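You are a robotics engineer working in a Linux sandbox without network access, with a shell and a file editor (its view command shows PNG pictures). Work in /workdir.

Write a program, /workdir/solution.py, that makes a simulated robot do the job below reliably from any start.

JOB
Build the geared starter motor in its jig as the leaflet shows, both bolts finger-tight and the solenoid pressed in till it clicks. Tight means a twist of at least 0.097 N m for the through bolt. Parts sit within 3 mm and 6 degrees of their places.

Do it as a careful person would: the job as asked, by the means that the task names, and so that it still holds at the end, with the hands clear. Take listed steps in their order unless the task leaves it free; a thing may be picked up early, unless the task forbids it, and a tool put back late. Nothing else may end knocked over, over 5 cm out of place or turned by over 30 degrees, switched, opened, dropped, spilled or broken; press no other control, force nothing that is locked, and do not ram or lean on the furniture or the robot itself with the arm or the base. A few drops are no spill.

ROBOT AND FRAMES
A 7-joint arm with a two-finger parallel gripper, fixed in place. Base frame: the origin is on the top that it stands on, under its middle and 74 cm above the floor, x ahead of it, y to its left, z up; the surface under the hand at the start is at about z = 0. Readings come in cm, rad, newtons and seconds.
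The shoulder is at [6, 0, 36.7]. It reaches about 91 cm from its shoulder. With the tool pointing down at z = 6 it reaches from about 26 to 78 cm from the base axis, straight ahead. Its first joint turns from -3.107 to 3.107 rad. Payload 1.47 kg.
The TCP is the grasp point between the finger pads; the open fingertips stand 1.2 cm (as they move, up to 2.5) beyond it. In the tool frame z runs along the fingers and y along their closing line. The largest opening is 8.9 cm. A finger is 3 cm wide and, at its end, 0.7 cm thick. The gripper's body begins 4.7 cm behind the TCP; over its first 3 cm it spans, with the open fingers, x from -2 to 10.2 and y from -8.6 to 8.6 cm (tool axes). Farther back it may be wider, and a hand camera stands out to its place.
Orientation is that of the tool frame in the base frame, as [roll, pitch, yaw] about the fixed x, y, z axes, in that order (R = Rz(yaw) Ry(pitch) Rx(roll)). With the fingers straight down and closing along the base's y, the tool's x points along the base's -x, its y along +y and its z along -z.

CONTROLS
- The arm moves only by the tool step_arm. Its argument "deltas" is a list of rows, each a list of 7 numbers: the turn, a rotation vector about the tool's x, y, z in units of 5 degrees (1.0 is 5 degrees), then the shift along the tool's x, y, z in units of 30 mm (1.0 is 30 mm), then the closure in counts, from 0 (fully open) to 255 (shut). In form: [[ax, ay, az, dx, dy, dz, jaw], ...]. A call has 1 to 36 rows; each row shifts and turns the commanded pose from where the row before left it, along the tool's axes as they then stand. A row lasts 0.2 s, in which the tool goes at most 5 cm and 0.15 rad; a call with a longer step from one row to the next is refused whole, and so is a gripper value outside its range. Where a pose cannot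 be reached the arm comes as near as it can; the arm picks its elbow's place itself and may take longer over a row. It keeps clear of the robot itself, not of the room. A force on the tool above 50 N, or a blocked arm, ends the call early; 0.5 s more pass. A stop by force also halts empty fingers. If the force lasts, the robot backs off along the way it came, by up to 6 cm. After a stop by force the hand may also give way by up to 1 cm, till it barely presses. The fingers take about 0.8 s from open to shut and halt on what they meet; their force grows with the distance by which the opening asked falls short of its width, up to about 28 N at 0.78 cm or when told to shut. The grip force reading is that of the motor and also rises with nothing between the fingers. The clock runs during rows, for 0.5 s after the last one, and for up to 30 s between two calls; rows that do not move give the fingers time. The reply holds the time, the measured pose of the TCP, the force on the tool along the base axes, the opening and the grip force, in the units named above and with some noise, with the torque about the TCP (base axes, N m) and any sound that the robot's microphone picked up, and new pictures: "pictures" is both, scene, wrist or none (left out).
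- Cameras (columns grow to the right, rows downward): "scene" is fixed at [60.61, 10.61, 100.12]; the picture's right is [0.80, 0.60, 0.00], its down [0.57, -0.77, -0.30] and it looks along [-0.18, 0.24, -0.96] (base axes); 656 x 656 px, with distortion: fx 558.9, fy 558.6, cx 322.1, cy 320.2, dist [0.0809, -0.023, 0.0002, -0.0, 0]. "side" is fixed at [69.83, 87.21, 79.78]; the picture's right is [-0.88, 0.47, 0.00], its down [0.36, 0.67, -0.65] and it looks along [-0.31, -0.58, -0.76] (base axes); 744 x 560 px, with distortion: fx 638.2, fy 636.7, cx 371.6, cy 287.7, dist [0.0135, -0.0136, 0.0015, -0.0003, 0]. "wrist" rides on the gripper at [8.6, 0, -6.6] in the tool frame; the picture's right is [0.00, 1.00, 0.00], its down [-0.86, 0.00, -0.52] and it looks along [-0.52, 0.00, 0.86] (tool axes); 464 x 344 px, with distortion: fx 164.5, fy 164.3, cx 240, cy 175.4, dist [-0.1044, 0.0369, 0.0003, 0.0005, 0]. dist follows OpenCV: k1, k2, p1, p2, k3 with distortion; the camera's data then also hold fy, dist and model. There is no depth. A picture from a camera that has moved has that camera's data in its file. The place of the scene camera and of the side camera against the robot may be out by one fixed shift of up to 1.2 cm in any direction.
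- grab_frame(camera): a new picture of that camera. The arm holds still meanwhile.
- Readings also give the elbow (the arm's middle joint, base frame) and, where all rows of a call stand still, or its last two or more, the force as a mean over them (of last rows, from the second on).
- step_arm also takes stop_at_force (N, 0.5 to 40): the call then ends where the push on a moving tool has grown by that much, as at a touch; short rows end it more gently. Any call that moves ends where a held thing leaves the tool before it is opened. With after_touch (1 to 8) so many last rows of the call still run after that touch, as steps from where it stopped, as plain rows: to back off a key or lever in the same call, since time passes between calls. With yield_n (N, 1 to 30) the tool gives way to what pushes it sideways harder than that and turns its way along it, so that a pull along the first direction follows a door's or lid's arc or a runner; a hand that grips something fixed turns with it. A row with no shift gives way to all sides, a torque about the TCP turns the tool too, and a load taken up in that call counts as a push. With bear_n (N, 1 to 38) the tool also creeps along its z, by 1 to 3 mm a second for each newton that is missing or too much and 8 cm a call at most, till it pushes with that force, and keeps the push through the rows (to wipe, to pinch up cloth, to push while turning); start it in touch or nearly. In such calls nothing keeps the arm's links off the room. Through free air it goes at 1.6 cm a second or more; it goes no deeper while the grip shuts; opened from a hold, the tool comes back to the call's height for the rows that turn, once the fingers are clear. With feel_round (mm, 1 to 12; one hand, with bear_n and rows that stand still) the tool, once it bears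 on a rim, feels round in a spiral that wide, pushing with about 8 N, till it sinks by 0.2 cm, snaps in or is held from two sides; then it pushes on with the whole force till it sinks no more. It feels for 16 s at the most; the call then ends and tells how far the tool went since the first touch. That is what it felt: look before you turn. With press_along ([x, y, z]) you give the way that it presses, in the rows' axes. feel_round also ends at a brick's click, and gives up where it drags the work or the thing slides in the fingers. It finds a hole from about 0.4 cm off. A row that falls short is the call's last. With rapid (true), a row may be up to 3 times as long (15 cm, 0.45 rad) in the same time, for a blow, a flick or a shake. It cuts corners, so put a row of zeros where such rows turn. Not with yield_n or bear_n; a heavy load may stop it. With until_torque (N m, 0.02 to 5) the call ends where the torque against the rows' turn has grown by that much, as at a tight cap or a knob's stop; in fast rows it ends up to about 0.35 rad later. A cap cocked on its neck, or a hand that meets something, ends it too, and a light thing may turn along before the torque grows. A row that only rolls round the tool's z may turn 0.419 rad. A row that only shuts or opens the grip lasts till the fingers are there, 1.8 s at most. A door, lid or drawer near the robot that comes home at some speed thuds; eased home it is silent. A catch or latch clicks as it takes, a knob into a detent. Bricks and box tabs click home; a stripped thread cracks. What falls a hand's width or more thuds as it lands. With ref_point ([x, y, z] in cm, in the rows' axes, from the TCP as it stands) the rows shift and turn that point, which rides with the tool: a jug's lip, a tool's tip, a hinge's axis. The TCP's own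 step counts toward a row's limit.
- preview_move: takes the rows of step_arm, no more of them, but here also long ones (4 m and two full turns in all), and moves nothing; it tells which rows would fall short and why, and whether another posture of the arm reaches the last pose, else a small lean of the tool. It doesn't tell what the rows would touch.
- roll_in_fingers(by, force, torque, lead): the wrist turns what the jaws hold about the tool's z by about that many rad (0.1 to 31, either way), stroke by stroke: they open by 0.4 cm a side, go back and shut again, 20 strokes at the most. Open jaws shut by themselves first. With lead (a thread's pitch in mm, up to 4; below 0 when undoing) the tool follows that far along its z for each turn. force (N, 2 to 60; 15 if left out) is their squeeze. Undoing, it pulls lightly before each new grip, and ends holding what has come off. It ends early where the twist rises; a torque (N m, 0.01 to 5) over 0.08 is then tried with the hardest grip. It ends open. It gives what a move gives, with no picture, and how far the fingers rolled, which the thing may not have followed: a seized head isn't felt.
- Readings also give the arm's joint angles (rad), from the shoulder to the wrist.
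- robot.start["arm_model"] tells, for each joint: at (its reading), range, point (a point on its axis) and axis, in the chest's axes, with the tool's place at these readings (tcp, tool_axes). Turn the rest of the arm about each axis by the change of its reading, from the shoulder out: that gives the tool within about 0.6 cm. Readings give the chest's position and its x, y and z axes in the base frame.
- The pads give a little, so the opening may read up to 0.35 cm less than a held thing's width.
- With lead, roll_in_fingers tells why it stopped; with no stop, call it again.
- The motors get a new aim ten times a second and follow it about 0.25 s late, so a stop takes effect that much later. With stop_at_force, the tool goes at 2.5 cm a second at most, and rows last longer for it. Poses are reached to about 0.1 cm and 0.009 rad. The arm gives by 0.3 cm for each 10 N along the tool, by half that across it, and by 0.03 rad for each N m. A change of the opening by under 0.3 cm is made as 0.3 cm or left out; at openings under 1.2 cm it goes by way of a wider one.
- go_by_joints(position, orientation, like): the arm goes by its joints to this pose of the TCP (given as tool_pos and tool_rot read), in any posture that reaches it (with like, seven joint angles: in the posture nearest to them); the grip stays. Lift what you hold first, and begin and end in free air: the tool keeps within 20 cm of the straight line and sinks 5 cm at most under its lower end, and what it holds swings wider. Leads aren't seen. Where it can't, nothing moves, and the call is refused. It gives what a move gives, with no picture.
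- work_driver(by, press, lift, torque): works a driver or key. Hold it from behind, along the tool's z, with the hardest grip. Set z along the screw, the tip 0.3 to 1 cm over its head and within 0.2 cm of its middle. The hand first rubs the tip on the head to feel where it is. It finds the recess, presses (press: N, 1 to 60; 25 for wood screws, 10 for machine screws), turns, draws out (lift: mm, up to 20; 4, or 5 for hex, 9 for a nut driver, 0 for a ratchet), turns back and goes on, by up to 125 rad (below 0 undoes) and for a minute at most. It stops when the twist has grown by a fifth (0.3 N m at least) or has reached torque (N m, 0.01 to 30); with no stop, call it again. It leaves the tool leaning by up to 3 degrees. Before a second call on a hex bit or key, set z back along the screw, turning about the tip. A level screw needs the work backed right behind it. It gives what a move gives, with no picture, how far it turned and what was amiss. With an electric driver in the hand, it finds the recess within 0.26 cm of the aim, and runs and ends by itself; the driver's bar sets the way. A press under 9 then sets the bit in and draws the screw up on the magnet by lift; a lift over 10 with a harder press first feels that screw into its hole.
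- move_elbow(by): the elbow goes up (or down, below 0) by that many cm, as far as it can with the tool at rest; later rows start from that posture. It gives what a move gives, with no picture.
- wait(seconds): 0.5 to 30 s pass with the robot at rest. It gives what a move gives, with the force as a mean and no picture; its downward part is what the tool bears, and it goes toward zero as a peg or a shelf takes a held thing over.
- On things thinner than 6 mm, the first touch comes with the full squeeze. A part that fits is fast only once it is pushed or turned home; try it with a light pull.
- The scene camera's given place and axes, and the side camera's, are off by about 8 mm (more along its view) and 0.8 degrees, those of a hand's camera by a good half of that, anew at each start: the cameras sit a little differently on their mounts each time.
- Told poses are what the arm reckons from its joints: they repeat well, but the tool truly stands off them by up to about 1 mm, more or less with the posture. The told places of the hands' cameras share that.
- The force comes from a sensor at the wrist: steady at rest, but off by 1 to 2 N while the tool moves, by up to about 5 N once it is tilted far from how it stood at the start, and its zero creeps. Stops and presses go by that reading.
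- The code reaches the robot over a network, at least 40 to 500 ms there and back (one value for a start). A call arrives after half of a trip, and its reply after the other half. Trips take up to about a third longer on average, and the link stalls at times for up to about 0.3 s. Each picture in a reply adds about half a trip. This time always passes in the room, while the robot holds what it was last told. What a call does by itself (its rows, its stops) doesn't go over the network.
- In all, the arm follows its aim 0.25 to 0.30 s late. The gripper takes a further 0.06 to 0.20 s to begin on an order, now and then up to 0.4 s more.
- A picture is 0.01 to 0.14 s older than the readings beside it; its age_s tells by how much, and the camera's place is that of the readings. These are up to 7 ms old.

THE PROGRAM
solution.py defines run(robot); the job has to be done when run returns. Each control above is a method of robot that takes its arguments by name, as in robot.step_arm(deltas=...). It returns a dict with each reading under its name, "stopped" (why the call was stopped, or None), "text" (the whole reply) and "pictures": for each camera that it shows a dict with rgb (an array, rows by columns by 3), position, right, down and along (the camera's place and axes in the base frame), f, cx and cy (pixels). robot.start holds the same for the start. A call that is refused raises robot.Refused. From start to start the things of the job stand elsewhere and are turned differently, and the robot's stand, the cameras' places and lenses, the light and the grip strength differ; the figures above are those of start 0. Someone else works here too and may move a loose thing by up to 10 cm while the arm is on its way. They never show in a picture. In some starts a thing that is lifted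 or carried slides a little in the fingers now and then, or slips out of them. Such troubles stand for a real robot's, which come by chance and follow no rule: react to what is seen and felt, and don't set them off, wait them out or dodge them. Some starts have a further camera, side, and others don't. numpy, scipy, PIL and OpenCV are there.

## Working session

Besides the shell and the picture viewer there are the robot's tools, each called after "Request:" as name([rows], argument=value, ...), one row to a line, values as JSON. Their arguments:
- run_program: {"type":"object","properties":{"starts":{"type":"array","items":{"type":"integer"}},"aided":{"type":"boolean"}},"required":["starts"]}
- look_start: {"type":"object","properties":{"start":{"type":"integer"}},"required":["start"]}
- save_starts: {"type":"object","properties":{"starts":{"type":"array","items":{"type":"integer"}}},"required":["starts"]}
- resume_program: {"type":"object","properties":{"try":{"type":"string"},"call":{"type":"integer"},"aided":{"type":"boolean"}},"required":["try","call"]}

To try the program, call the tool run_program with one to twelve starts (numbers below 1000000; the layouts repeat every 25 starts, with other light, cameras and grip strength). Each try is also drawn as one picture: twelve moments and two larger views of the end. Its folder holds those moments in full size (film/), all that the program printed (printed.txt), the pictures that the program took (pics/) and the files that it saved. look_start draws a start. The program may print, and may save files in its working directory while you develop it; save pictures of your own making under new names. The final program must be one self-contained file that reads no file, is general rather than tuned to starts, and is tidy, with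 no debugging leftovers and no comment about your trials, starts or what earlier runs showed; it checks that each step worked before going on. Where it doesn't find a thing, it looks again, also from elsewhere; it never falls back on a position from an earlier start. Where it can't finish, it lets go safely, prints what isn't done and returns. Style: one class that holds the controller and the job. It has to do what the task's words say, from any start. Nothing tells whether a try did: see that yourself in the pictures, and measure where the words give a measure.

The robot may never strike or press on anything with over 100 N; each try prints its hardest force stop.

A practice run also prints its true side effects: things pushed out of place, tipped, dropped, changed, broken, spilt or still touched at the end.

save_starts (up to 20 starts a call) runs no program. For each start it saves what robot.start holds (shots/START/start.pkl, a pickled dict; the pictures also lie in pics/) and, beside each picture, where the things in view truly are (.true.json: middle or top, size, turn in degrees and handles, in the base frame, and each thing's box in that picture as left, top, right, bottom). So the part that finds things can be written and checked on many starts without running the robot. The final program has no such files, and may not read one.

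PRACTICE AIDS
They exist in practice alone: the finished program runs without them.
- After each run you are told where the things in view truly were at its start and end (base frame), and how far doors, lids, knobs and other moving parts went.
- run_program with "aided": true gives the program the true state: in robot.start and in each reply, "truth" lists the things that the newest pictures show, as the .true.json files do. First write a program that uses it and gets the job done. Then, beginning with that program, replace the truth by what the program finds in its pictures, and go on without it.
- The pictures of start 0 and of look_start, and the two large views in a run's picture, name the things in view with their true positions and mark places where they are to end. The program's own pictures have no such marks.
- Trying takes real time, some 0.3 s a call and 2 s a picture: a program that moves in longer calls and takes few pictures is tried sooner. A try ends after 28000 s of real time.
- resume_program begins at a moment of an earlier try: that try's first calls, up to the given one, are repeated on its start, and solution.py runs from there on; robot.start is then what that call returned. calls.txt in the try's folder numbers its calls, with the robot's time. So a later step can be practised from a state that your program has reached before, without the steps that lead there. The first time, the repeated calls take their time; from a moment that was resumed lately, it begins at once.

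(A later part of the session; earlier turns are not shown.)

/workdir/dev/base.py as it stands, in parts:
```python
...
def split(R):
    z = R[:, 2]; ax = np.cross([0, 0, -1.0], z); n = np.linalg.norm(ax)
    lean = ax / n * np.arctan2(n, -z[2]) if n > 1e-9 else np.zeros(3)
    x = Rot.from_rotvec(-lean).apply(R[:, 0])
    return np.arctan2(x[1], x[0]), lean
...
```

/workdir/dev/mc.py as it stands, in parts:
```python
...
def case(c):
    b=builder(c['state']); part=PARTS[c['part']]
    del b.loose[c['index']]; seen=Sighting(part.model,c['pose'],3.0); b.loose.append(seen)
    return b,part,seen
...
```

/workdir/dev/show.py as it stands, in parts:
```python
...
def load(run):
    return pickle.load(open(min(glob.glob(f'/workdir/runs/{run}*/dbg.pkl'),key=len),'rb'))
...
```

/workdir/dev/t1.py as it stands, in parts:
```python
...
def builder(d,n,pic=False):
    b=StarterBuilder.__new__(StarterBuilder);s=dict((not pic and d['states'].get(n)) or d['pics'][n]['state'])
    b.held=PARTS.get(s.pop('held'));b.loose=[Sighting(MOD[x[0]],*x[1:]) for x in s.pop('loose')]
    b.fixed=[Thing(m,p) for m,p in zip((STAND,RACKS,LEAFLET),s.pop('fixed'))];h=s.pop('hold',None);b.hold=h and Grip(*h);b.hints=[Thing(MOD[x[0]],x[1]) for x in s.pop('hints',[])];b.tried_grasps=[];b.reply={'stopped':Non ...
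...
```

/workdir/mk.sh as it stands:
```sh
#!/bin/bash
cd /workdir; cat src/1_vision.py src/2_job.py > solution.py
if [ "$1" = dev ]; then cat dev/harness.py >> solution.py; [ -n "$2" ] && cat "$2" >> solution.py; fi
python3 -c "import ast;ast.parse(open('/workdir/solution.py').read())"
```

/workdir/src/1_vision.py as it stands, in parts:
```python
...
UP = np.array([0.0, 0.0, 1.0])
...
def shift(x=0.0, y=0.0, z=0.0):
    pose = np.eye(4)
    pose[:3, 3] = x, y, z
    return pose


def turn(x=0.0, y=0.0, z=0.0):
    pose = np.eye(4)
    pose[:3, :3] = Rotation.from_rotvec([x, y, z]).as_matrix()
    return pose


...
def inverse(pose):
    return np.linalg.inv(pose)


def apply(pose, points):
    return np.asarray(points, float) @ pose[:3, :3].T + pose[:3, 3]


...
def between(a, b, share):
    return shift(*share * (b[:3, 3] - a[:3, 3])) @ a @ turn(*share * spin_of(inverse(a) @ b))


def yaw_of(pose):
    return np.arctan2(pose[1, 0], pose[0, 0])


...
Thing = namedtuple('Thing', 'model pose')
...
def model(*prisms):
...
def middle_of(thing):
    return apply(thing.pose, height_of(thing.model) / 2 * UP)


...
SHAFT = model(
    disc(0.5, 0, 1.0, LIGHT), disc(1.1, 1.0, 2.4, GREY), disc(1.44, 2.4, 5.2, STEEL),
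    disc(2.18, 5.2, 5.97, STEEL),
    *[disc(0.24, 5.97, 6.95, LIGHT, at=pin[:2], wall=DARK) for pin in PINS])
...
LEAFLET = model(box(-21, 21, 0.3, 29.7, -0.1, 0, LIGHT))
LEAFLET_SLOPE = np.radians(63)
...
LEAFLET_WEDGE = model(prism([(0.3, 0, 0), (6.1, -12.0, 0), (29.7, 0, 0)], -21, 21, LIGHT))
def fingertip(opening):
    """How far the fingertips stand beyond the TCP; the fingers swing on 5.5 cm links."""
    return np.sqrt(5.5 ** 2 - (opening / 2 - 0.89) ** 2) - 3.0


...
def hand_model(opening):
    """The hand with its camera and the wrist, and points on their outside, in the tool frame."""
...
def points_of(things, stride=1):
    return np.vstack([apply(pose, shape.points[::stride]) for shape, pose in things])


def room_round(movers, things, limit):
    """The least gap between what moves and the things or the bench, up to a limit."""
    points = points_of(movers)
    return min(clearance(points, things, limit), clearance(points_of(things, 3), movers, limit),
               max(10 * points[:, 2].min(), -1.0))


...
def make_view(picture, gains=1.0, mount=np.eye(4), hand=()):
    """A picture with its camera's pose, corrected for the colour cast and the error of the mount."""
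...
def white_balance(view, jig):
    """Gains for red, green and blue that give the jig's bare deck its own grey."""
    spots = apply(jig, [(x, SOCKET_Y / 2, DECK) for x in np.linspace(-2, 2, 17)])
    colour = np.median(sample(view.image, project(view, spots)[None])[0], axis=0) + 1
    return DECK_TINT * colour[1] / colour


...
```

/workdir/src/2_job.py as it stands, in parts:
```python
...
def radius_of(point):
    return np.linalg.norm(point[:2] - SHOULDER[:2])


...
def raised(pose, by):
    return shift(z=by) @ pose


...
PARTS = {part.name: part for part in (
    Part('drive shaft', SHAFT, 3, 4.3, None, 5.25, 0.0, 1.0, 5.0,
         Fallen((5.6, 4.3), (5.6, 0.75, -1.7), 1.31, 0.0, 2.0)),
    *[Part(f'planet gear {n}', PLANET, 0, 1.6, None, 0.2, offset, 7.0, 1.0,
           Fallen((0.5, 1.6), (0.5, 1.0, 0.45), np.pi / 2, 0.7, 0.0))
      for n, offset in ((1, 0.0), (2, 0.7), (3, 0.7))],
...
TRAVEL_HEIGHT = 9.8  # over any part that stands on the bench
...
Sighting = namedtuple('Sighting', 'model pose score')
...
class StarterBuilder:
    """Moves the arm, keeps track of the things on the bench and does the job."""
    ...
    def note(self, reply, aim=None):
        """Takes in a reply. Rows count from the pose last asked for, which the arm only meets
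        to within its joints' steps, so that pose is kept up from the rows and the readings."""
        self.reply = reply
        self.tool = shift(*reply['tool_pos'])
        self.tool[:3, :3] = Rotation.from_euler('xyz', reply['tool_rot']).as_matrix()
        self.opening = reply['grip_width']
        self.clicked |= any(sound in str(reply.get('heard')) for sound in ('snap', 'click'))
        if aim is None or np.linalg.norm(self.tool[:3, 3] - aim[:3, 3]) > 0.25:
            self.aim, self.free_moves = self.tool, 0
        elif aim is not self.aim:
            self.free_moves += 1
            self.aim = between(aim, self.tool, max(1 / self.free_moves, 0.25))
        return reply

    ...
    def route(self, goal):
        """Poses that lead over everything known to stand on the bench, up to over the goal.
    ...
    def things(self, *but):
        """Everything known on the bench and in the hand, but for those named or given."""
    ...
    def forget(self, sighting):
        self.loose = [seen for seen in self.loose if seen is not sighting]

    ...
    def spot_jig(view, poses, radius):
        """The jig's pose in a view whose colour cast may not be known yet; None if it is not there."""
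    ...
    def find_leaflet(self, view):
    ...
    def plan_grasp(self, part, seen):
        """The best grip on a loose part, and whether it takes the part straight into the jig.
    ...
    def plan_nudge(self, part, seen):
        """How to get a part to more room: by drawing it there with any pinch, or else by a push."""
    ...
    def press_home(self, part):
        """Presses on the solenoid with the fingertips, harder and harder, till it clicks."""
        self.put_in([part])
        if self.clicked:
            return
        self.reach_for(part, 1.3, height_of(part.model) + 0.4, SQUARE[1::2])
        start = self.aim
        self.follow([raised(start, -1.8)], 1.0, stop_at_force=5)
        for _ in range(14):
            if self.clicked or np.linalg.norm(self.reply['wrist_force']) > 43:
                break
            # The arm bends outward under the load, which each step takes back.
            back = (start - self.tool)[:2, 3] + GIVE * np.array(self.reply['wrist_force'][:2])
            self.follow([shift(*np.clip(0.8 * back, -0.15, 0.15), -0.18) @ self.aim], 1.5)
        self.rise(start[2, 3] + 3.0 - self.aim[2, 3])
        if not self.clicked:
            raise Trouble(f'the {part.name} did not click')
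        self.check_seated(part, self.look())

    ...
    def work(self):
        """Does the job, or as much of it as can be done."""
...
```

```bash
cd /workdir && cat dev/mc.py; nproc
```

```text
import sys,glob,os,pickle,time,numpy as np
sys.path.insert(0,'/workdir')
src=open('/workdir/src/1_vision.py').read()+open('/workdir/src/2_job.py').read()
exec(compile(src,'sol','exec'))
np.set_printoptions(precision=1,suppress=True,linewidth=200)
def M(n): return next(p.model for p in PARTS.values() if p.name.startswith(n))
def builder(d):
    b=StarterBuilder.__new__(StarterBuilder); d=dict(d)
    b.held=None; d.pop('held'); b.loose=[Sighting(M(x[0]),*x[1:]) for x in d.pop('loose')]
    d.pop('hold',0); d.pop('hints',0); b.hints=[]; b.hold=None
    b.fixed=[Thing(m,p) for m,p in zip((STAND,RACKS,LEAFLET),d.pop('fixed'))]; b.__dict__.update(d); b.tried_grasps=[]
    return b
def case(c):
    b=builder(c['state']); part=PARTS[c['part']]
    del b.loose[c['index']]; seen=Sighting(part.model,c['pose'],3.0); b.loose.append(seen)
    return b,part,seen
def samples(n):
    rng=np.random.default_rng(1); S=[]
    for f in sorted(glob.glob('/workdir/runs/0[23]9_*/dbg.pkl')):
        seenp=set()
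        for k,d in pickle.load(open(f,'rb'))['states'].items():
            todo=[p for p in PARTS.values() if p.name not in d['built']]
            if d['held'] or not todo or todo[0].name in seenp: continue
            idx=[i for i,x in enumerate(d['loose']) if M(x[0]) is todo[0].model]
            if idx: S.append((d,todo[0].name,idx[0],f)); seenp.add(todo[0].name)
    out=[]
    while len(out)<n:
        d,name,i,f=S[rng.integers(len(S))]; b=builder(d); part=PARTS[name]; start=b.loose.pop(i).pose[:3,3]
        things=b.things(); u=rng.uniform(); p=start*u+(1-u)*b.jig[:3,3]+rng.normal(0,6,3); p[2]=0
        tilt=rng.choice([part.fallen.tilt,0.0],p=[.7,.3] ) if not any(part.model is m for m in (BOLT,SHAFT,ARMATURE,SOLENOID)) else part.fallen.tilt
        yaw=rng.uniform(0,6.28); pose=turn(z=yaw)@turn(y=tilt)@turn(z=rng.uniform(0,6.28))@shift(z=-height_of(part.model)/2)
        pose=shift(*p)@pose; pose=raised(pose,b.floor_at(p)-apply(pose,part.model.points)[:,2].min())
        def free(q): return room_round([Thing(part.model,raised(q,.03))],things,.5)>0.02
        if not free(pose): continue
        if 1<tilt<2:
            dd=heading(np.array(yaw+np.pi/2))*0.2
            for _ in range(int(rng.exponential(10)/0.2)):
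                if not free(shift(*dd)@pose): break
                pose=shift(*dd)@pose
            m=middle_of(Thing(part.model,pose)); q=raised(pose,b.floor_at(m)-apply(pose,part.model.points)[:,2].min())
            if free(q): pose=q
        m=middle_of(Thing(part.model,pose)); loc=apply(inverse(b.jig),m)
        if not b.on_bench(m) or loc[1]<-26: continue
        out.append(dict(state=d,part=name,index=i,pose=pose,loc=loc,mid=m,tilt=tilt,file=f))
    return out
2
```

```bash
cd /workdir && cat > dev/t_wedge.py <<'E'
exec(open('/workdir/dev/mc.py').read())
from multiprocessing import Pool
C=pickle.load(open('/workdir/dev/mc.pkl','rb'))
def descent(b,seen,opening,pose):
    return min(room_round([Thing(hand_model(opening),raised(pose,h))],b.things(seen),3) for h in range(0,28))
def plan(b,part,seen):
    try:
        g,ok=b.plan_grasp(part,seen)
        grasp,top=seen.pose@g.tool,points_of([seen[:2]])[:,2].max(); low=apply(grasp,fingertip(g.width)*UP)[2]
        return ('in' if ok else 'rest'),descent(b,seen,g.opening,shift(*(max(top+2,TRAVEL_HEIGHT)-low)*g.way)@grasp)
    except Trouble:
        p=b.plan_nudge(part,seen)
        return ('none',9) if p is None else ('nudge',descent(b,seen,p.opening,shift(*p.way)@p.tool))
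def one(i):
    rng=np.random.default_rng(i); c=C[i]; b,part,seen=case(c); L=b.fixed[2].pose
    for _ in range(200):
        x=rng.choice([-1,1])*rng.uniform(17,26) if i%3 else rng.uniform(-20,20)
        p=apply(L@turn(x=-LEAFLET_SLOPE),(x,rng.uniform(-6,4),0)); m=middle_of(Thing(*seen[:2]))
        pose=shift(*(p-m)[:2])@seen.pose; pose=raised(pose,-apply(pose,part.model.points)[:,2].min())
        wedge=Thing(LEAFLET_WEDGE,L[:,[1,2,0,3]])
        if .05<room_round([Thing(part.model,raised(pose,.3))],b.things(seen)+[wedge],2)<1.5 and radius_of(p)>18: break
    else: return None
    b.forget(seen); seen=seen._replace(pose=pose); b.loose.append(seen)
    old=plan(b,part,seen); b.fixed[2]=wedge; new=plan(b,part,seen)
    return i,c['part'],old[0],round(old[1],1),new[0],round(new[1],1)
with Pool(2) as p:
    R=[]
    for r in p.imap(one,range(60)):
        if r:
            R.append(r)
            if r[2]!=r[4] or min(r[3],r[5])<0.3: print(*r,flush=True)
print(len(R),Counter(r[2] for r in R),Counter(r[4] for r in R))
E
OMP_NUM_THREADS=1 timeout 570 python3 dev/t_wedge.py
```

```text
11 planet gear 2 rest 1.8 nudge 3
60 Counter({'rest': 30, 'nudge': 13, 'in': 13, 'none': 4}) Counter({'rest': 29, 'nudge': 14, 'in': 13, 'none': 4})
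```

```bash
cd /workdir && python3 - <<'E'
s=open('dev/t_wedge.py').read()
s=s[:s.index('def one')]+'''
D=pickle.load(open('/workdir/runs/057_start108/dbg.pkl','rb'))['states']; D=next(d for d in D.values() if d['jig'] is not None and not d['held'] and any(x[0]=='drive shaft' for x in d['loose']))
def one(i):
    rng=np.random.default_rng(i); b=builder(D); part=PARTS['drive shaft']; b.loose=[s for s in b.loose if s.model is not SHAFT]
    L=shift(*(51.2,3.3)+rng.normal(0,.5,2),13.3)@turn(z=np.radians(175+rng.normal()))@turn(x=LEAFLET_SLOPE)@shift(y=-15)
    pose=shift(30.2,16.4)@turn(z=np.radians(-125+8*rng.normal()))@turn(y=1.31)@shift(z=-3.47); pose=raised(pose,-apply(pose,SHAFT.points)[:,2].min())
    seen=Sighting(SHAFT,pose,3.0); b.loose.append(seen)
    b.fixed[2]=Thing(LEAFLET,L); old=plan(b,part,seen); b.fixed[2]=Thing(LEAFLET_WEDGE,L[:,[1,2,0,3]]); new=plan(b,part,seen)
    return i,old[0],round(old[1],1),new[0],round(new[1],1)
with Pool(2) as p:
    for r in p.imap(one,range(20)): print(*r,end=' | ',flush=True)
'''
open('dev/t_wedge2.py','w').write(s)
E
OMP_NUM_THREADS=1 timeout 570 python3 dev/t_wedge2.py
```

```text
0 in 3 in 3 | 1 rest 3 rest 3 | 2 in 3 in 3 | 3 in 3 in 3 | 4 in 3 in 3 | 5 in 3 in 3 | 6 rest 3 rest 3 | 7 in 3 in 3 | 8 in 3 in 3 | 9 in 2.9 in 2.9 | 10 in 3 in 3 | 11 in 3 in 3 | 12 in 3 in 3 | 13 in 3 in 3 | 14 in 3 in 3 | 15 in 3 in 3 | 16 in 3 in 3 | 17 rest 3 rest 3 | 18 in 3 in 3 | 19 in 3 in 3 | 
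```

```bash
cd /workdir && sed -n 450,543p src/2_job.py; grep -n "def make_view" -A22 src/1_vision.py; grep -n "def colour_search" -B32 -A32 src/1_vision.py;  grep -n "def edge_scan" -A22 src/1_vision.py
```

```text
        return make_view(self.robot.grab_frame(camera=camera)['pictures'][camera], self.gains[camera])

    @staticmethod
    def spot_jig(view, poses, radius):
        """The jig's pose in a view whose colour cast may not be known yet; None if it is not there."""
        best = Fit(None, 0.68)
        end_for_end = turn_about(JIG.prisms[1].centre, np.pi * UP)
        for red in (1.0, 0.86, 1.16):
            tinted = view._replace(maps=colour_maps(view.image * (red, 1, 1 / red)))
            for rough in colour_search(tinted, JIG, poses, radius, count=2):
                for pose in (rough.pose, rough.pose @ end_for_end):
                    near = Thing(JIG, scan_level(view, Thing(JIG, pose), [], 1.0))
                    fit = fit_pose([view], near, [], [2, 2, 2, 0, 0, 0.2], (6, 4, 3, 2, 1.5, 1.5))
                    if rough.score > 0.4 and fit.score > best.score:
                        best = fit
            if best.pose is not None:
                break
        return best.pose

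    def find_jig(self):
        """Finds the jig with the scene camera, swinging the arm aside if it is in the way."""
        high = raised(self.tool, max(0, 36 - self.tool[2, 3]))
        self.follow([high, high @ turn(z=-self.reply['joint angles'][6] / 2)])
        poses = [shift(30, 0) @ turn(z=a) @ shift(0, 1.8) for a in np.arange(36) * np.pi / 18]
        for angle in (None, -0.9, 0.9, 0.0):
            if angle is not None:
                self.travel(from_polar([angle, 28, 38, 0, 0, 0, 0]))
            self.jig = self.spot_jig(self.overview(), poses, 65)
            if self.jig is not None:
                self.jig[2, 3] = 0
                return
        raise Trouble('the jig was not found')

    def calibrate_hand_camera(self):
        """Looks at the jig from all round to learn the hand camera's mount and colour cast."""
        def over_jig(yaw, height, back):
            yaw += azimuth(self.jig[:3, 3])
            return pointing_down(apply(self.jig, (0, -2, height)) - back * heading(yaw), yaw)

        self.unwind()
        self.park()
        for camera in sorted(set(self.gains) - {'wrist'}):
            view = self.overview(camera)
            self.first_pictures[camera], seen = view.image, self.spot_jig(view, [self.jig], 5)
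            if seen is not None:
                self.gains[camera] = white_balance(view, seen)
        view = self.aligned_overview()
        self.fixed[1:] = [Thing(RACKS, self.jig), self.find_leaflet(view)]
        self.loose = [Sighting(shape, self.jig @ shift(*place), 0.9) for shape, place in IN_RACKS]
        self.survey(view, self.bench_centres())
        views, hand = [], hand_model(self.opening)
        for yaw, height, back in ((2.1, 22, 2), (2.1, 13, 5), (0.7, 13, 0), (0, 22, 6),
                                  (-0.7, 13, 5), (-2.1, 13, 0), (-2.1, 22, 6)):
            pose = over_jig(yaw, height, back)
            while pose[2, 3] < 36 and room_round([Thing(hand, pose)], self.things(), 4.0) < 3.5:
                pose = raised(pose, 1.0)
            self.travel(pose)
            view = self.look()
            seen = self.spot_jig(view, [self.jig], 5)
            if seen is not None:
                views.append((view, seen))
        if len(views) < 4:
            raise Trouble('the hand camera does not see the jig')
        mount, jig, error = calibrate(views, self.jig, [])
        if error > 0.6:
            raise Trouble('the views of the jig do not agree')
        self.mount = mount
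        self.gains['wrist'] = np.median([white_balance(*pair) for pair in views], axis=0)
        correction = jig @ inverse(self.jig)
        self.jig = jig
        self.outward = azimuth(jig[:3, 3]) - yaw_of(jig)
        self.loose = [seen._replace(pose=correction @ seen.pose) for seen in self.loose]
        self.fixed[1:] = [Thing(shape, correction @ pose) for shape, pose in self.fixed[1:]]

    def park(self, aside=0.0):
        """Draws the arm back out of the scene camera's view of the bench."""
        self.travel(from_polar([azimuth(self.jig[:3, 3]) + aside, 24, 38, 0, 0, 0, 0]))

    def aligned_overview(self, camera='scene'):
        """A picture from a fixed camera, whose place is corrected by where it shows the jig."""
        view = self.overview(camera)
        seen = self.spot_jig(view, [self.jig], 5)
        return view if seen is None else view._replace(pose=self.jig @ inverse(seen) @ view.pose)

    def find_leaflet(self, view):
        poses = [self.jig @ shift(0, 16) @ turn(z=a) @ turn(x=LEAFLET_SLOPE)
                 for a in np.radians(np.arange(-24, 25, 4))]
        pose = colour_search(view, LEAFLET, poses, 18)[0].pose
        line = np.arange(-2, 2.1, 0.25)
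        turns = [turn_about(pose[:3, 3], (0, 0, a)) for a in np.arange(-0.16, 0.16, 0.01)]
        moves = [shift(x, y) @ spin for spin in turns for x in line for y in line]
        pose = edge_scan(view, Thing(LEAFLET, pose), [], moves)
        return Thing(LEAFLET_WEDGE, pose[:, [1, 2, 0, 3]])

337:def make_view(picture, gains=1.0, mount=np.eye(4), hand=()):
338-    """A picture with its camera's pose, corrected for the colour cast and the error of the mount."""
339-    pose = shift(*picture['position'])
340-    axes = np.array([picture['right'], picture['down'], picture['along']]).T
341-    pose[:3, :3] = Rotation.from_matrix(axes).as_matrix()
342-    image = np.asarray(picture['rgb'], np.float32)
343-    return View(pose @ mount, np.array([picture['f'], picture.get('fy', picture['f'])]),
344-                np.array([picture['cx'], picture['cy']]), picture.get('dist', np.zeros(5)),
345-                image, colour_maps(image * gains), list(hand))
346-
347-
348-def project(view, points):
349-    local = (points - view.pose[:3, 3]) @ view.pose[:3, :3]
350-    depth = np.maximum(local[..., 2], 0.1)
351-    x, y = np.clip(local[..., 0] / depth, -1.9, 1.9), np.clip(local[..., 1] / depth, -1.9, 1.9)
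352-    k1, k2, p1, p2, k3 = view.dist
353-    limit = 1.5 * np.sum((view.centre / view.focal) ** 2)
354-    r2 = np.minimum(x * x + y * y, limit)
355-    gain = 1 + r2 * (k1 + r2 * (k2 + r2 * k3))
356-    bent = np.stack([x * gain + 2 * p1 * x * y + p2 * (r2 + 2 * x * x),
357-                     y * gain + 2 * p2 * x * y + p1 * (r2 + 2 * y * y)], -1)
358-    return bent * view.focal + view.centre
359-
390-        return nothing
391-    shadow = eye + rays * ((middle[2] - eye[2]) / rays[:, 2:])
392-    half = int(np.abs(shadow - middle).max() / cell) + halo + 2
393-    steps = int(radius / cell)
394-    if half > 150:
395-        return nothing
396-    line = np.arange(-half - steps, half + steps + 1) * cell
397-    plane = middle + np.stack([*np.meshgrid(line, line), np.zeros((len(line),) * 2)], -1)
398-    pixels, rays = project(view, plane), unit(plane - eye)
399-    cover = cast([*others, *view.hand], eye, rays.reshape(-1, 3), 0.1)[0].reshape(plane.shape[:2])
400-    seen = in_picture(view, pixels, 0) & (cover > np.linalg.norm(plane - eye, axis=-1))
401-    if not seen.any():
402-        return nothing
403-    ground = [np.where(seen, sample(m, pixels), np.float32(0.35)) for m in view.maps]
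404-    inner = rays[steps:len(line) - steps, steps:len(line) - steps]
405-    scores = []
406-    for pose in poses:
407-        drawing = cast([Thing(shape, pose)], eye, inner.reshape(-1, 3))[1].reshape(inner.shape[:2])
408-        areas = np.bincount(drawing.ravel(), minlength=WOOD + 1)[:WOOD]
409-        weights = areas ** 0.7 * np.where(np.arange(WOOD) == GREY, 0.4, 1)
410-        weights /= max(weights.sum(), 1e-9)
411-        body = (drawing != WOOD).astype(np.float32)
412-        rim = cv2.dilate(body, np.ones((2 * halo + 1,) * 2)) - body
413-        score = np.zeros((2 * steps + 1,) * 2, np.float32)
414-        for colour in np.flatnonzero(areas):
415-            kernel = (drawing == colour) / areas[colour] - 0.6 * rim / max(rim.sum(), 1)
416-            score += weights[colour] * cv2.matchTemplate(ground[colour], kernel.astype(np.float32),
417-                                                         cv2.TM_CCORR)
418-        scores.append(score)
419-    return np.array(scores), cell
420-
421-
422:def colour_search(view, shape, poses, radius, others=(), count=1):
423-    """The best fits by colour, out of the poses and their level shifts."""
424-    scores, cell = colour_scores(view, shape, poses, radius, others)
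425-    best, which = scores.max(0), scores.argmax(0)
426-    steps, size = len(best) // 2, np.ptp(shape.points, axis=0).max()
427-    fits = []
428-    for _ in range(count):
429-        row, column = np.unravel_index(best.argmax(), best.shape)
430-        move = shift((column - steps) * cell, (row - steps) * cell)
431-        fits.append(Fit(move @ poses[which[row, column]], float(best[row, column])))
432-        cv2.circle(best, (int(column), int(row)), int(min(size, 4) / cell), -1, -1)
433-    return fits
434-
435-
436-def colour_locate(views, shape, poses, radius, others):
437-    """Shifts poses with a common middle in space to where they fit all views best by colour.
438-    Returns the fits, the best first."""
439-    middle, line = middle_of(Thing(shape, poses[0])), np.linspace(-radius, radius, 21)
440-    moves = np.stack(np.meshgrid(line, line, line), -1).reshape(-1, 3)
441-    lowest = np.array([apply(pose, shape.points)[:, 2].min() for pose in poses])
442-    total = np.minimum(lowest[:, None] + moves[:, 2] + 0.4, 0).astype(np.float32) / 10
443-    for view in views:
444-        scores, cell = colour_scores(view, shape, poses, 1.6 * radius, others)
445-        sight = middle - view.pose[:3, 3]
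446-        level = (sight + moves) * sight[2] / (sight + moves)[:, 2:] - sight
447-        steps = scores.shape[1] // 2
448-        column, row = np.clip(np.round(level[:, :2] / cell).astype(int), -steps, steps).T + steps
449-        total += scores[:, row, column] / len(views)
450-    fits = [Fit(shift(*moves[row.argmax()]) @ pose, float(row.max())) for pose, row in zip(poses, total)]
451-    return sorted(fits, key=lambda fit: -fit.score)
452-
453-
454-def angle_step(shape):
544:def edge_scan(view, thing, others, moves):
545-    """The pose, out of the given moves of the thing, whose outline lies best on edges."""
546-    points, normals, polarity = visible_edges(view, thing, others)
547-    if len(points) < 6:
548-        return thing.pose
549-    pixels = project(view, np.array([apply(move, points) for move in moves]))
550-    strength = edge_strength(sample(view.image, pixels - normals)
551-                             - sample(view.image, pixels + normals), polarity)
552-    return moves[(strength / (strength + 25)).sum(1).argmax()] @ thing.pose
553-
554-
555-def match_edges(view, thing, others, span):
556-    """Looks for each visible model edge within span pixels along its normal."""
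557-    points, normals, polarity = visible_edges(view, thing, others)
558-    if not len(points):
559-        return Match(points, normals, normals, polarity, 0)
560-    offsets = np.arange(-span - 0.75, span + 0.76, 0.25)
561-    pixels = project(view, points)
562-    profile = sample(view.image, pixels[:, None] + offsets[:, None] * normals[:, None],
563-                     cv2.INTER_CUBIC)
564-    strength = edge_strength(profile[:, :-6] - profile[:, 6:], polarity[:, None])
565-    left, middle, right = strength[:, :-2], strength[:, 1:-1], strength[:, 2:]
566-    offsets = offsets[4:-4]
```

```bash
cd /workdir && cat > dev/t_leaf.py <<'E'
exec(open('/workdir/dev/mc.py').read())
import json
from multiprocessing import Pool
# run, jig x y yaw, leaflet middle x y yaw
T='''056_start98 25 -31 90 -3.1 -40.5 98;056_start99 46 25 180 42.9 -3.2 173;056_start100 25 34 90 3.1 44.1 89;056_start101 41.7 6.4 45 30.8 31.1 37;056_start102 41.7 6.4 45 31.1 31.3 42;056_start103 20 -36 90 -8.2 -44.9 99;056_start104 43.2 -14.9 135 27.2 -37.3 129;056_start105 25 34 90 -0.5 45 97;056_start106 30 29 90 9.6 39.6 95;056_start107 43.2 -14.9 135 32.4 -41.5 134;056_start108 41 30 180 37.5 0.8 -167;056_start109 25 34 90 2.4 44.8 87;058_start110 41.7 6.4 45 32 33 44;058_start111 46.7 -4.2 135 26.6 -24.1 134;058_start112 25 -31 90 -0.8 -39.3 97;058_start113 46 25 180 39.6 -2.2 -169;058_start114 41 30 180 51.2 3.3 175;058_start115 43.2 -7.8 135 27 -31.3 150;058_start116 46 25 180 39.6 -2 -175;058_start117 25 -31 90 -1.2 -34.7 75;058_start118 46.7 -4.2 135 35 -25.9 139;058_start119 46.7 -4.2 135 32.2 -29.5 136;058_start120 46.7 -11.3 135 28.2 -29 136;058_start121 46 25 180 47.1 1.7 178'''
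T=[(t.split()[0],*map(float,t.split()[1:])) for t in T.split(';')]
def getview(f,jig):
    d=json.load(open(f[:-4]+'.json')); d['rgb']=cv2.imread(f)[...,::-1]; v=make_view(d)
    seen=StarterBuilder.spot_jig(v,[jig],5)
    if seen is None: return v
    v=make_view(d,white_balance(v,seen)); seen=StarterBuilder.spot_jig(v,[jig],5)
    return v if seen is None else v._replace(pose=jig@inverse(seen)@v.pose)
def one(t):
    run,x,y,a,lx,ly,la=t; b=StarterBuilder.__new__(StarterBuilder); b.jig=shift(x,y)@turn(z=np.radians(a))
    true=shift(lx,ly,13.3)@turn(z=np.radians(la))@turn(x=LEAFLET_SLOPE)@shift(y=-15); out=run[4:]+' in jig '+str(apply(inverse(b.jig),true[:3,3])[:2])
    for f in sorted(glob.glob(f'/workdir/runs/{run}/pics/*_scene.png'))[3:5]:
        v=getview(f,b.jig); L=b.find_leaflet(v).pose[:,[2,0,1,3]]; e=inverse(true@turn(x=-LEAFLET_SLOPE))@L@turn(x=-LEAFLET_SLOPE)
        out+=f' | {f[-13:-10]} {e[:2,3]} {np.degrees(yaw_of(e)):.0f}'
    return out
if __name__=='__main__':
    with Pool(2) as p:
        for r in p.imap(one,T): print(r,flush=True)
E
OMP_NUM_THREADS=1 timeout 570 python3 dev/t_leaf.py
```

```text
start98 in jig [-8.6 21.4] | 009 [-0.1 -2.9] -0 | 011 [-0.1 -2.9] -0
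start99 in jig [ 2.3 21.4] | 013 [ 0.1 -2.7] 1
start100 in jig [10.  15.1] | 009 [-0.2 -2.7] -1
start101 in jig [ 8.8 18.4] | 009 [ 0.5 -1.2] 0
start102 in jig [ 9.8 18.3] | 009 [ 0.  -3.3] 1
start103 in jig [-7.8 21.5] | 009 [-0.  -1.2] -2
start104 in jig [-5.2 20.4] | 011 [-0.4 -3. ] 0
start105 in jig [11.8 18.7] | 009 [-0.6 -2.9] -1 | 031 [-0.6 -2.9] -1
start106 in jig [11.2 13.6] | 009 [-0.  -2.9] 0
start107 in jig [-11.3  19.6] | 009 [ 0.1 -2.8] -0 | 106 [-0.  -2.8] -0
start108 in jig [ 5.  22.6] | 009 [-0.  -2.9] -0 | 158 [ 0. -3.] -0
start109 in jig [10.4 15.8] | 009 [-0.1 -2.8] 0 | 143 [-0.1 -2.8] 0
start110 in jig [11.8 18.9] | 009 [ 0.1 -2.9] 0
start111 in jig [ 0.  21.5] | 009 [-0.2 -3. ] -1
start112 in jig [-7.5 19. ] | 009 [-0. -3.] -0 | 086 [ 0.1 -2.9] -0
start113 in jig [ 7.7 20.5] | 009 [-1.7 -2.7] -2
start114 in jig [-10.8  19.9] | 009 [ 0.2 -3. ] 0 | 052 [-0.  -2.9] 0
start115 in jig [-3.4 21.5] | 009 [ 0.1 -2.8] 1
start116 in jig [ 7.  20.2] | 009 [-0.1 -2.9] -0
start117 in jig [-5.5 19.6] | 009 [-0.  -2.8] -1
start118 in jig [-6.6 16.8] | 009 [ 0.2 -3. ] 1
start119 in jig [-7.5 21.3] | 009 [ 0.  -1.4] 0 | 200 [ 0.1 -1.5] 0
start120 in jig [ 0.7 18.8] | 009 [ 0.  -2.9] 0
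start121 in jig [-1.3 16.5] | 009 [ 0.1 -2.9] 0 | 045 [ 0.1 -2.9] 0
```

```bash
cd /workdir && sed -i 's/@turn(x=LEAFLET_SLOPE)@shift(y=-15)/@shift(y=-2.9)@turn(x=LEAFLET_SLOPE)@shift(y=-15)/; s/rng.normal(0,.5,2)/rng.normal(0,.3,2)/' dev/t_wedge2.py && OMP_NUM_THREADS=1 timeout 570 python3 dev/t_wedge2.py
```

```text
0 rest 3 rest 3 | 1 rest 3 rest 3 | 2 rest 3 rest 3 | 3 rest 3 rest 3 | 4 rest 3 rest 3 | 5 rest 3 rest 3 | 6 rest 2.7 rest 2.7 | 7 rest 3 rest 3 | 8 rest 3 rest 3 | 9 rest 3 rest 3 | 10 rest 3 rest 3 | 11 rest 3 rest 3 | 12 rest 3 rest 3 | 13 rest 3 rest 3 | 14 rest 3 rest 3 | 15 rest 3 rest 3 | 16 rest 3 rest 3 | 17 rest 3 rest 3 | 18 rest 3 rest 3 | 19 rest 3 rest 3 | 
```

```bash
cd /workdir && cat > dev/t_replay.py <<'E'
import sys,glob,json,pickle,numpy as np
SRC=sys.argv[1]; RUN=sys.argv[2]; LAST=int(sys.argv[3])
exec(compile(open(f'/workdir/{SRC}/1_vision.py').read()+open(f'/workdir/{SRC}/2_job.py').read(),'sol','exec'))
np.set_printoptions(precision=2,suppress=True,linewidth=200)
class Done(BaseException): pass
def pic(f):
    d=json.load(open(f[:-4]+'.json')); d['rgb']=cv2.imread(f)[...,::-1]; return d
CAM=shift(8.6,0,-6.6); CAM[:3,:3]=Rotation.from_matrix(np.array([[0,1,0],[-.8553,0,-.5181],[-.5181,0,.8553]]).T).as_matrix()
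class Fake:
    class Refused(Exception): pass
    def __init__(s):
        s.files=sorted(glob.glob(f'/workdir/runs/{RUN}/pics/*.png')); s.w=8.88
        first={f.split('_')[-1][:-4]:pic(f) for f in s.files if '/000_' in f}; s.files=[f for f in s.files if '/000_' not in f]
        s.tool=make_view(first['wrist']).pose@inverse(CAM); s.start=s.reply(first)
    def reply(s,pictures={}):
        return {'tool_pos':s.tool[:3,3].tolist(),'tool_rot':Rotation.from_matrix(s.tool[:3,:3]).as_euler('xyz'),'grip_width':s.w,'stopped':None,'text':'','joint angles':[0]*7,'elbow':np.array([6,0,66.]),'wrist_force':[0,0,0],'pictures':pictures}
    def next(s,cam):
        f=s.files.pop(0); print('pic',f[-13:],cam)
        if cam not in f or int(f.split('/')[-1][:3])>LAST: raise Done
        p=pic(f)
        if cam=='wrist':
            t=make_view(p).pose@inverse(CAM); print('   off by',round(np.linalg.norm((t-s.tool)[:3,3]),1)); s.tool=t
        return s.reply({cam:p})
    def step_arm(s,deltas,pictures=None,**k):
        for r in deltas: s.tool=s.tool@shift(*3*np.array(r[3:6]))@turn(*np.radians(5*np.array(r[:3]))); s.w=max(8.88-.03497*r[6],0)
        return s.next('wrist') if pictures else s.reply()
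    def grab_frame(s,camera): return s.next(camera)
    def move_elbow(s,by): return s.reply()
    def go_by_joints(s,position,orientation,like):
        s.tool=shift(*position); s.tool[:3,:3]=Rotation.from_euler('xyz',orientation).as_matrix(); return s.reply()
b=StarterBuilder(Fake())
_t=StarterBuilder.travel
def travel(s,goal,tries=2):
    path=[s.tool]+s.route(goal)+[goal]
    room=min((room_round([Thing(hand_model(s.opening),between(p,q,u))],s.things('held'),3),i) for i,(p,q) in enumerate(zip(path,path[1:])) for u in np.linspace(0,1,12))
    print(sys._getframe(1).f_code.co_name,'travel',goal[:3,3],'z',goal[:3,2],'room',np.round(room,1),'of',len(path)-1,'goal room',round(room_round([Thing(hand_model(s.opening),goal)],s.things('held'),3),1)); return _t(s,goal,tries)
StarterBuilder.travel=travel
_n=StarterBuilder.plan_nudge
def pn(s,part,seen):
    print('NUDGE',middle_of(Thing(*seen[:2])),'axis',seen.pose[:3,2]); print([(next(p.name for p in PARTS.values() if p.model is x.model),x.pose[:3,3].round(1).tolist()) for x in s.loose]); r=_n(s,part,seen); print(r and (r.opening,r.tool[:3,3],r.move,r.way)); return r
StarterBuilder.plan_nudge=pn
try: b.work()
except Done: pass
E
OMP_NUM_THREADS=2 timeout 570 python3 dev/t_replay.py src_058 058_start114 50 | tail -28
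```

```text
pic 022_wrist.png wrist
   off by 0.1
calibrate_hand_camera travel [41.97 31.82 13.  ] z [-0. -0. -1.] room [3 0] of 13 goal room 3
pic 026_wrist.png wrist
   off by 0.1
calibrate_hand_camera travel [40.99 37.74 22.  ] z [-0. -0. -1.] room [3 0] of 5 goal room 3
pic 028_wrist.png wrist
   off by 0.1
hover travel [34.43 20.4  12.15] z [ 0. -0. -1.] room [3 0] of 19 goal room 3
pic 031_wrist.png wrist
   off by 0.2
Trying again, as no drive shaft was seen where the hand gets at it.
look_at travel [36.44 21.84 13.16] z [-0.2  -0.14 -0.97] room [3 0] of 20 goal room 3
pic 036_wrist.png wrist
   off by 0.1
look_at travel [34.43 20.4  13.47] z [ 0. -0. -1.] room [3 0] of 21 goal room 3
pic 040_wrist.png wrist
   off by 0.1
look_at travel [36.44 21.84 13.16] z [-0.2  -0.14 -0.97] room [3 0] of 21 goal room 3
pic 044_wrist.png wrist
   off by 0.2
NUDGE [30.26 16.47  1.7 ] axis [-0.73 -0.63  0.26]
[('armature', [24.0, 24.7, 2.7]), ('solenoid', [24.0, 40.3, 4.1]), ('through bolt 1', [14.5, 27.8, 0.0]), ('through bolt 1', [14.5, 34.2, 0.0]), ('end cover', [75.8, 30.2, 0.0]), ('brush plate', [64.0, 47.9, 0.0]), ('gear shield', [40.7, 45.3, 0.0]), ('field casing', [53.7, 43.1, 0.0]), ('ring gear', [75.3, 45.0, 0.0]), ('planet gear 1', [49.5, 53.9, 0.0]), ('planet gear 1', [56.7, 35.8, 0.0]), ('planet gear 1', [30.0, 30.9, 0.0]), ('drive shaft', [32.8, 18.7, 0.8])]
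(0.0, array([32.26, 11.37,  2.83]), array([-2.9 ,  0.78,  0.  ]), array([-2.47, -7.05,  9.39]))
nudge travel [29.79  4.32 12.23] z [-0.    0.64 -0.76] room [-0.5 17. ] of 18 goal room 2.4
Trying again, as no drive shaft was seen where the hand gets at it.
park travel [24.21 15.63 38.  ] z [ 0. -0. -1.] room [-0.  0.] of 15 goal room 3
pic 052_scene.png scene
```

```bash
cd /workdir; OMP_NUM_THREADS=2 timeout 570 python3 dev/t_replay.py src 058_start114 50 | tail -9 | cut -c1-200
```

```text
look_at travel [36.44 21.84 13.16] z [-0.2  -0.14 -0.97] room [3 0] of 21 goal room 3
pic 044_wrist.png wrist
   off by 0.2
NUDGE [30.26 16.48  1.7 ] axis [-0.73 -0.63  0.26]
[('armature', [24.0, 24.7, 2.7]), ('solenoid', [24.0, 40.3, 4.1]), ('through bolt 1', [14.5, 27.8, 0.0]), ('through bolt 1', [14.5, 34.2, 0.0]), ('end cover', [75.8, 30.2, 0.0]), ('brush plate', [64.0
None
Trying again, as no drive shaft was seen where the hand gets at it.
park travel [24.21 15.63 38.  ] z [ 0. -0. -1.] room [3 0] of 21 goal room 3
pic 052_scene.png scene
```

```bash
cd /workdir && ./mk.sh && python3 -m py_compile solution.py && diff solution.py dev/solution_058.py; awk 'length>108' solution.py | wc -l; cp solution.py dev/solution_062.py
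```

```text
222,223d221
< # The leaflet with the space that it overhangs, into which a hand cannot come down.
< LEAFLET_WEDGE = model(prism([(0.3, 0, 0), (6.1, -12.0, 0), (29.7, 0, 0)], -21, 21, LIGHT))
1089c1087
<         path, leaning = self.route(goal) + [goal], goal[2, 2] > -0.85
---
>         path = self.route(goal) + [goal]
1091c1089
<             if self.follow(leg, 8.0 if self.held or leaning else 18.0):
---
>             if self.follow(leg, 8.0 if self.held else 18.0):
1280,1281c1278
<         pose = edge_scan(view, Thing(LEAFLET, pose), [], moves)
<         return Thing(LEAFLET_WEDGE, pose[:, [1, 2, 0, 3]])
---
>         return Thing(LEAFLET, edge_scan(view, Thing(LEAFLET, pose), [], moves))
0
```

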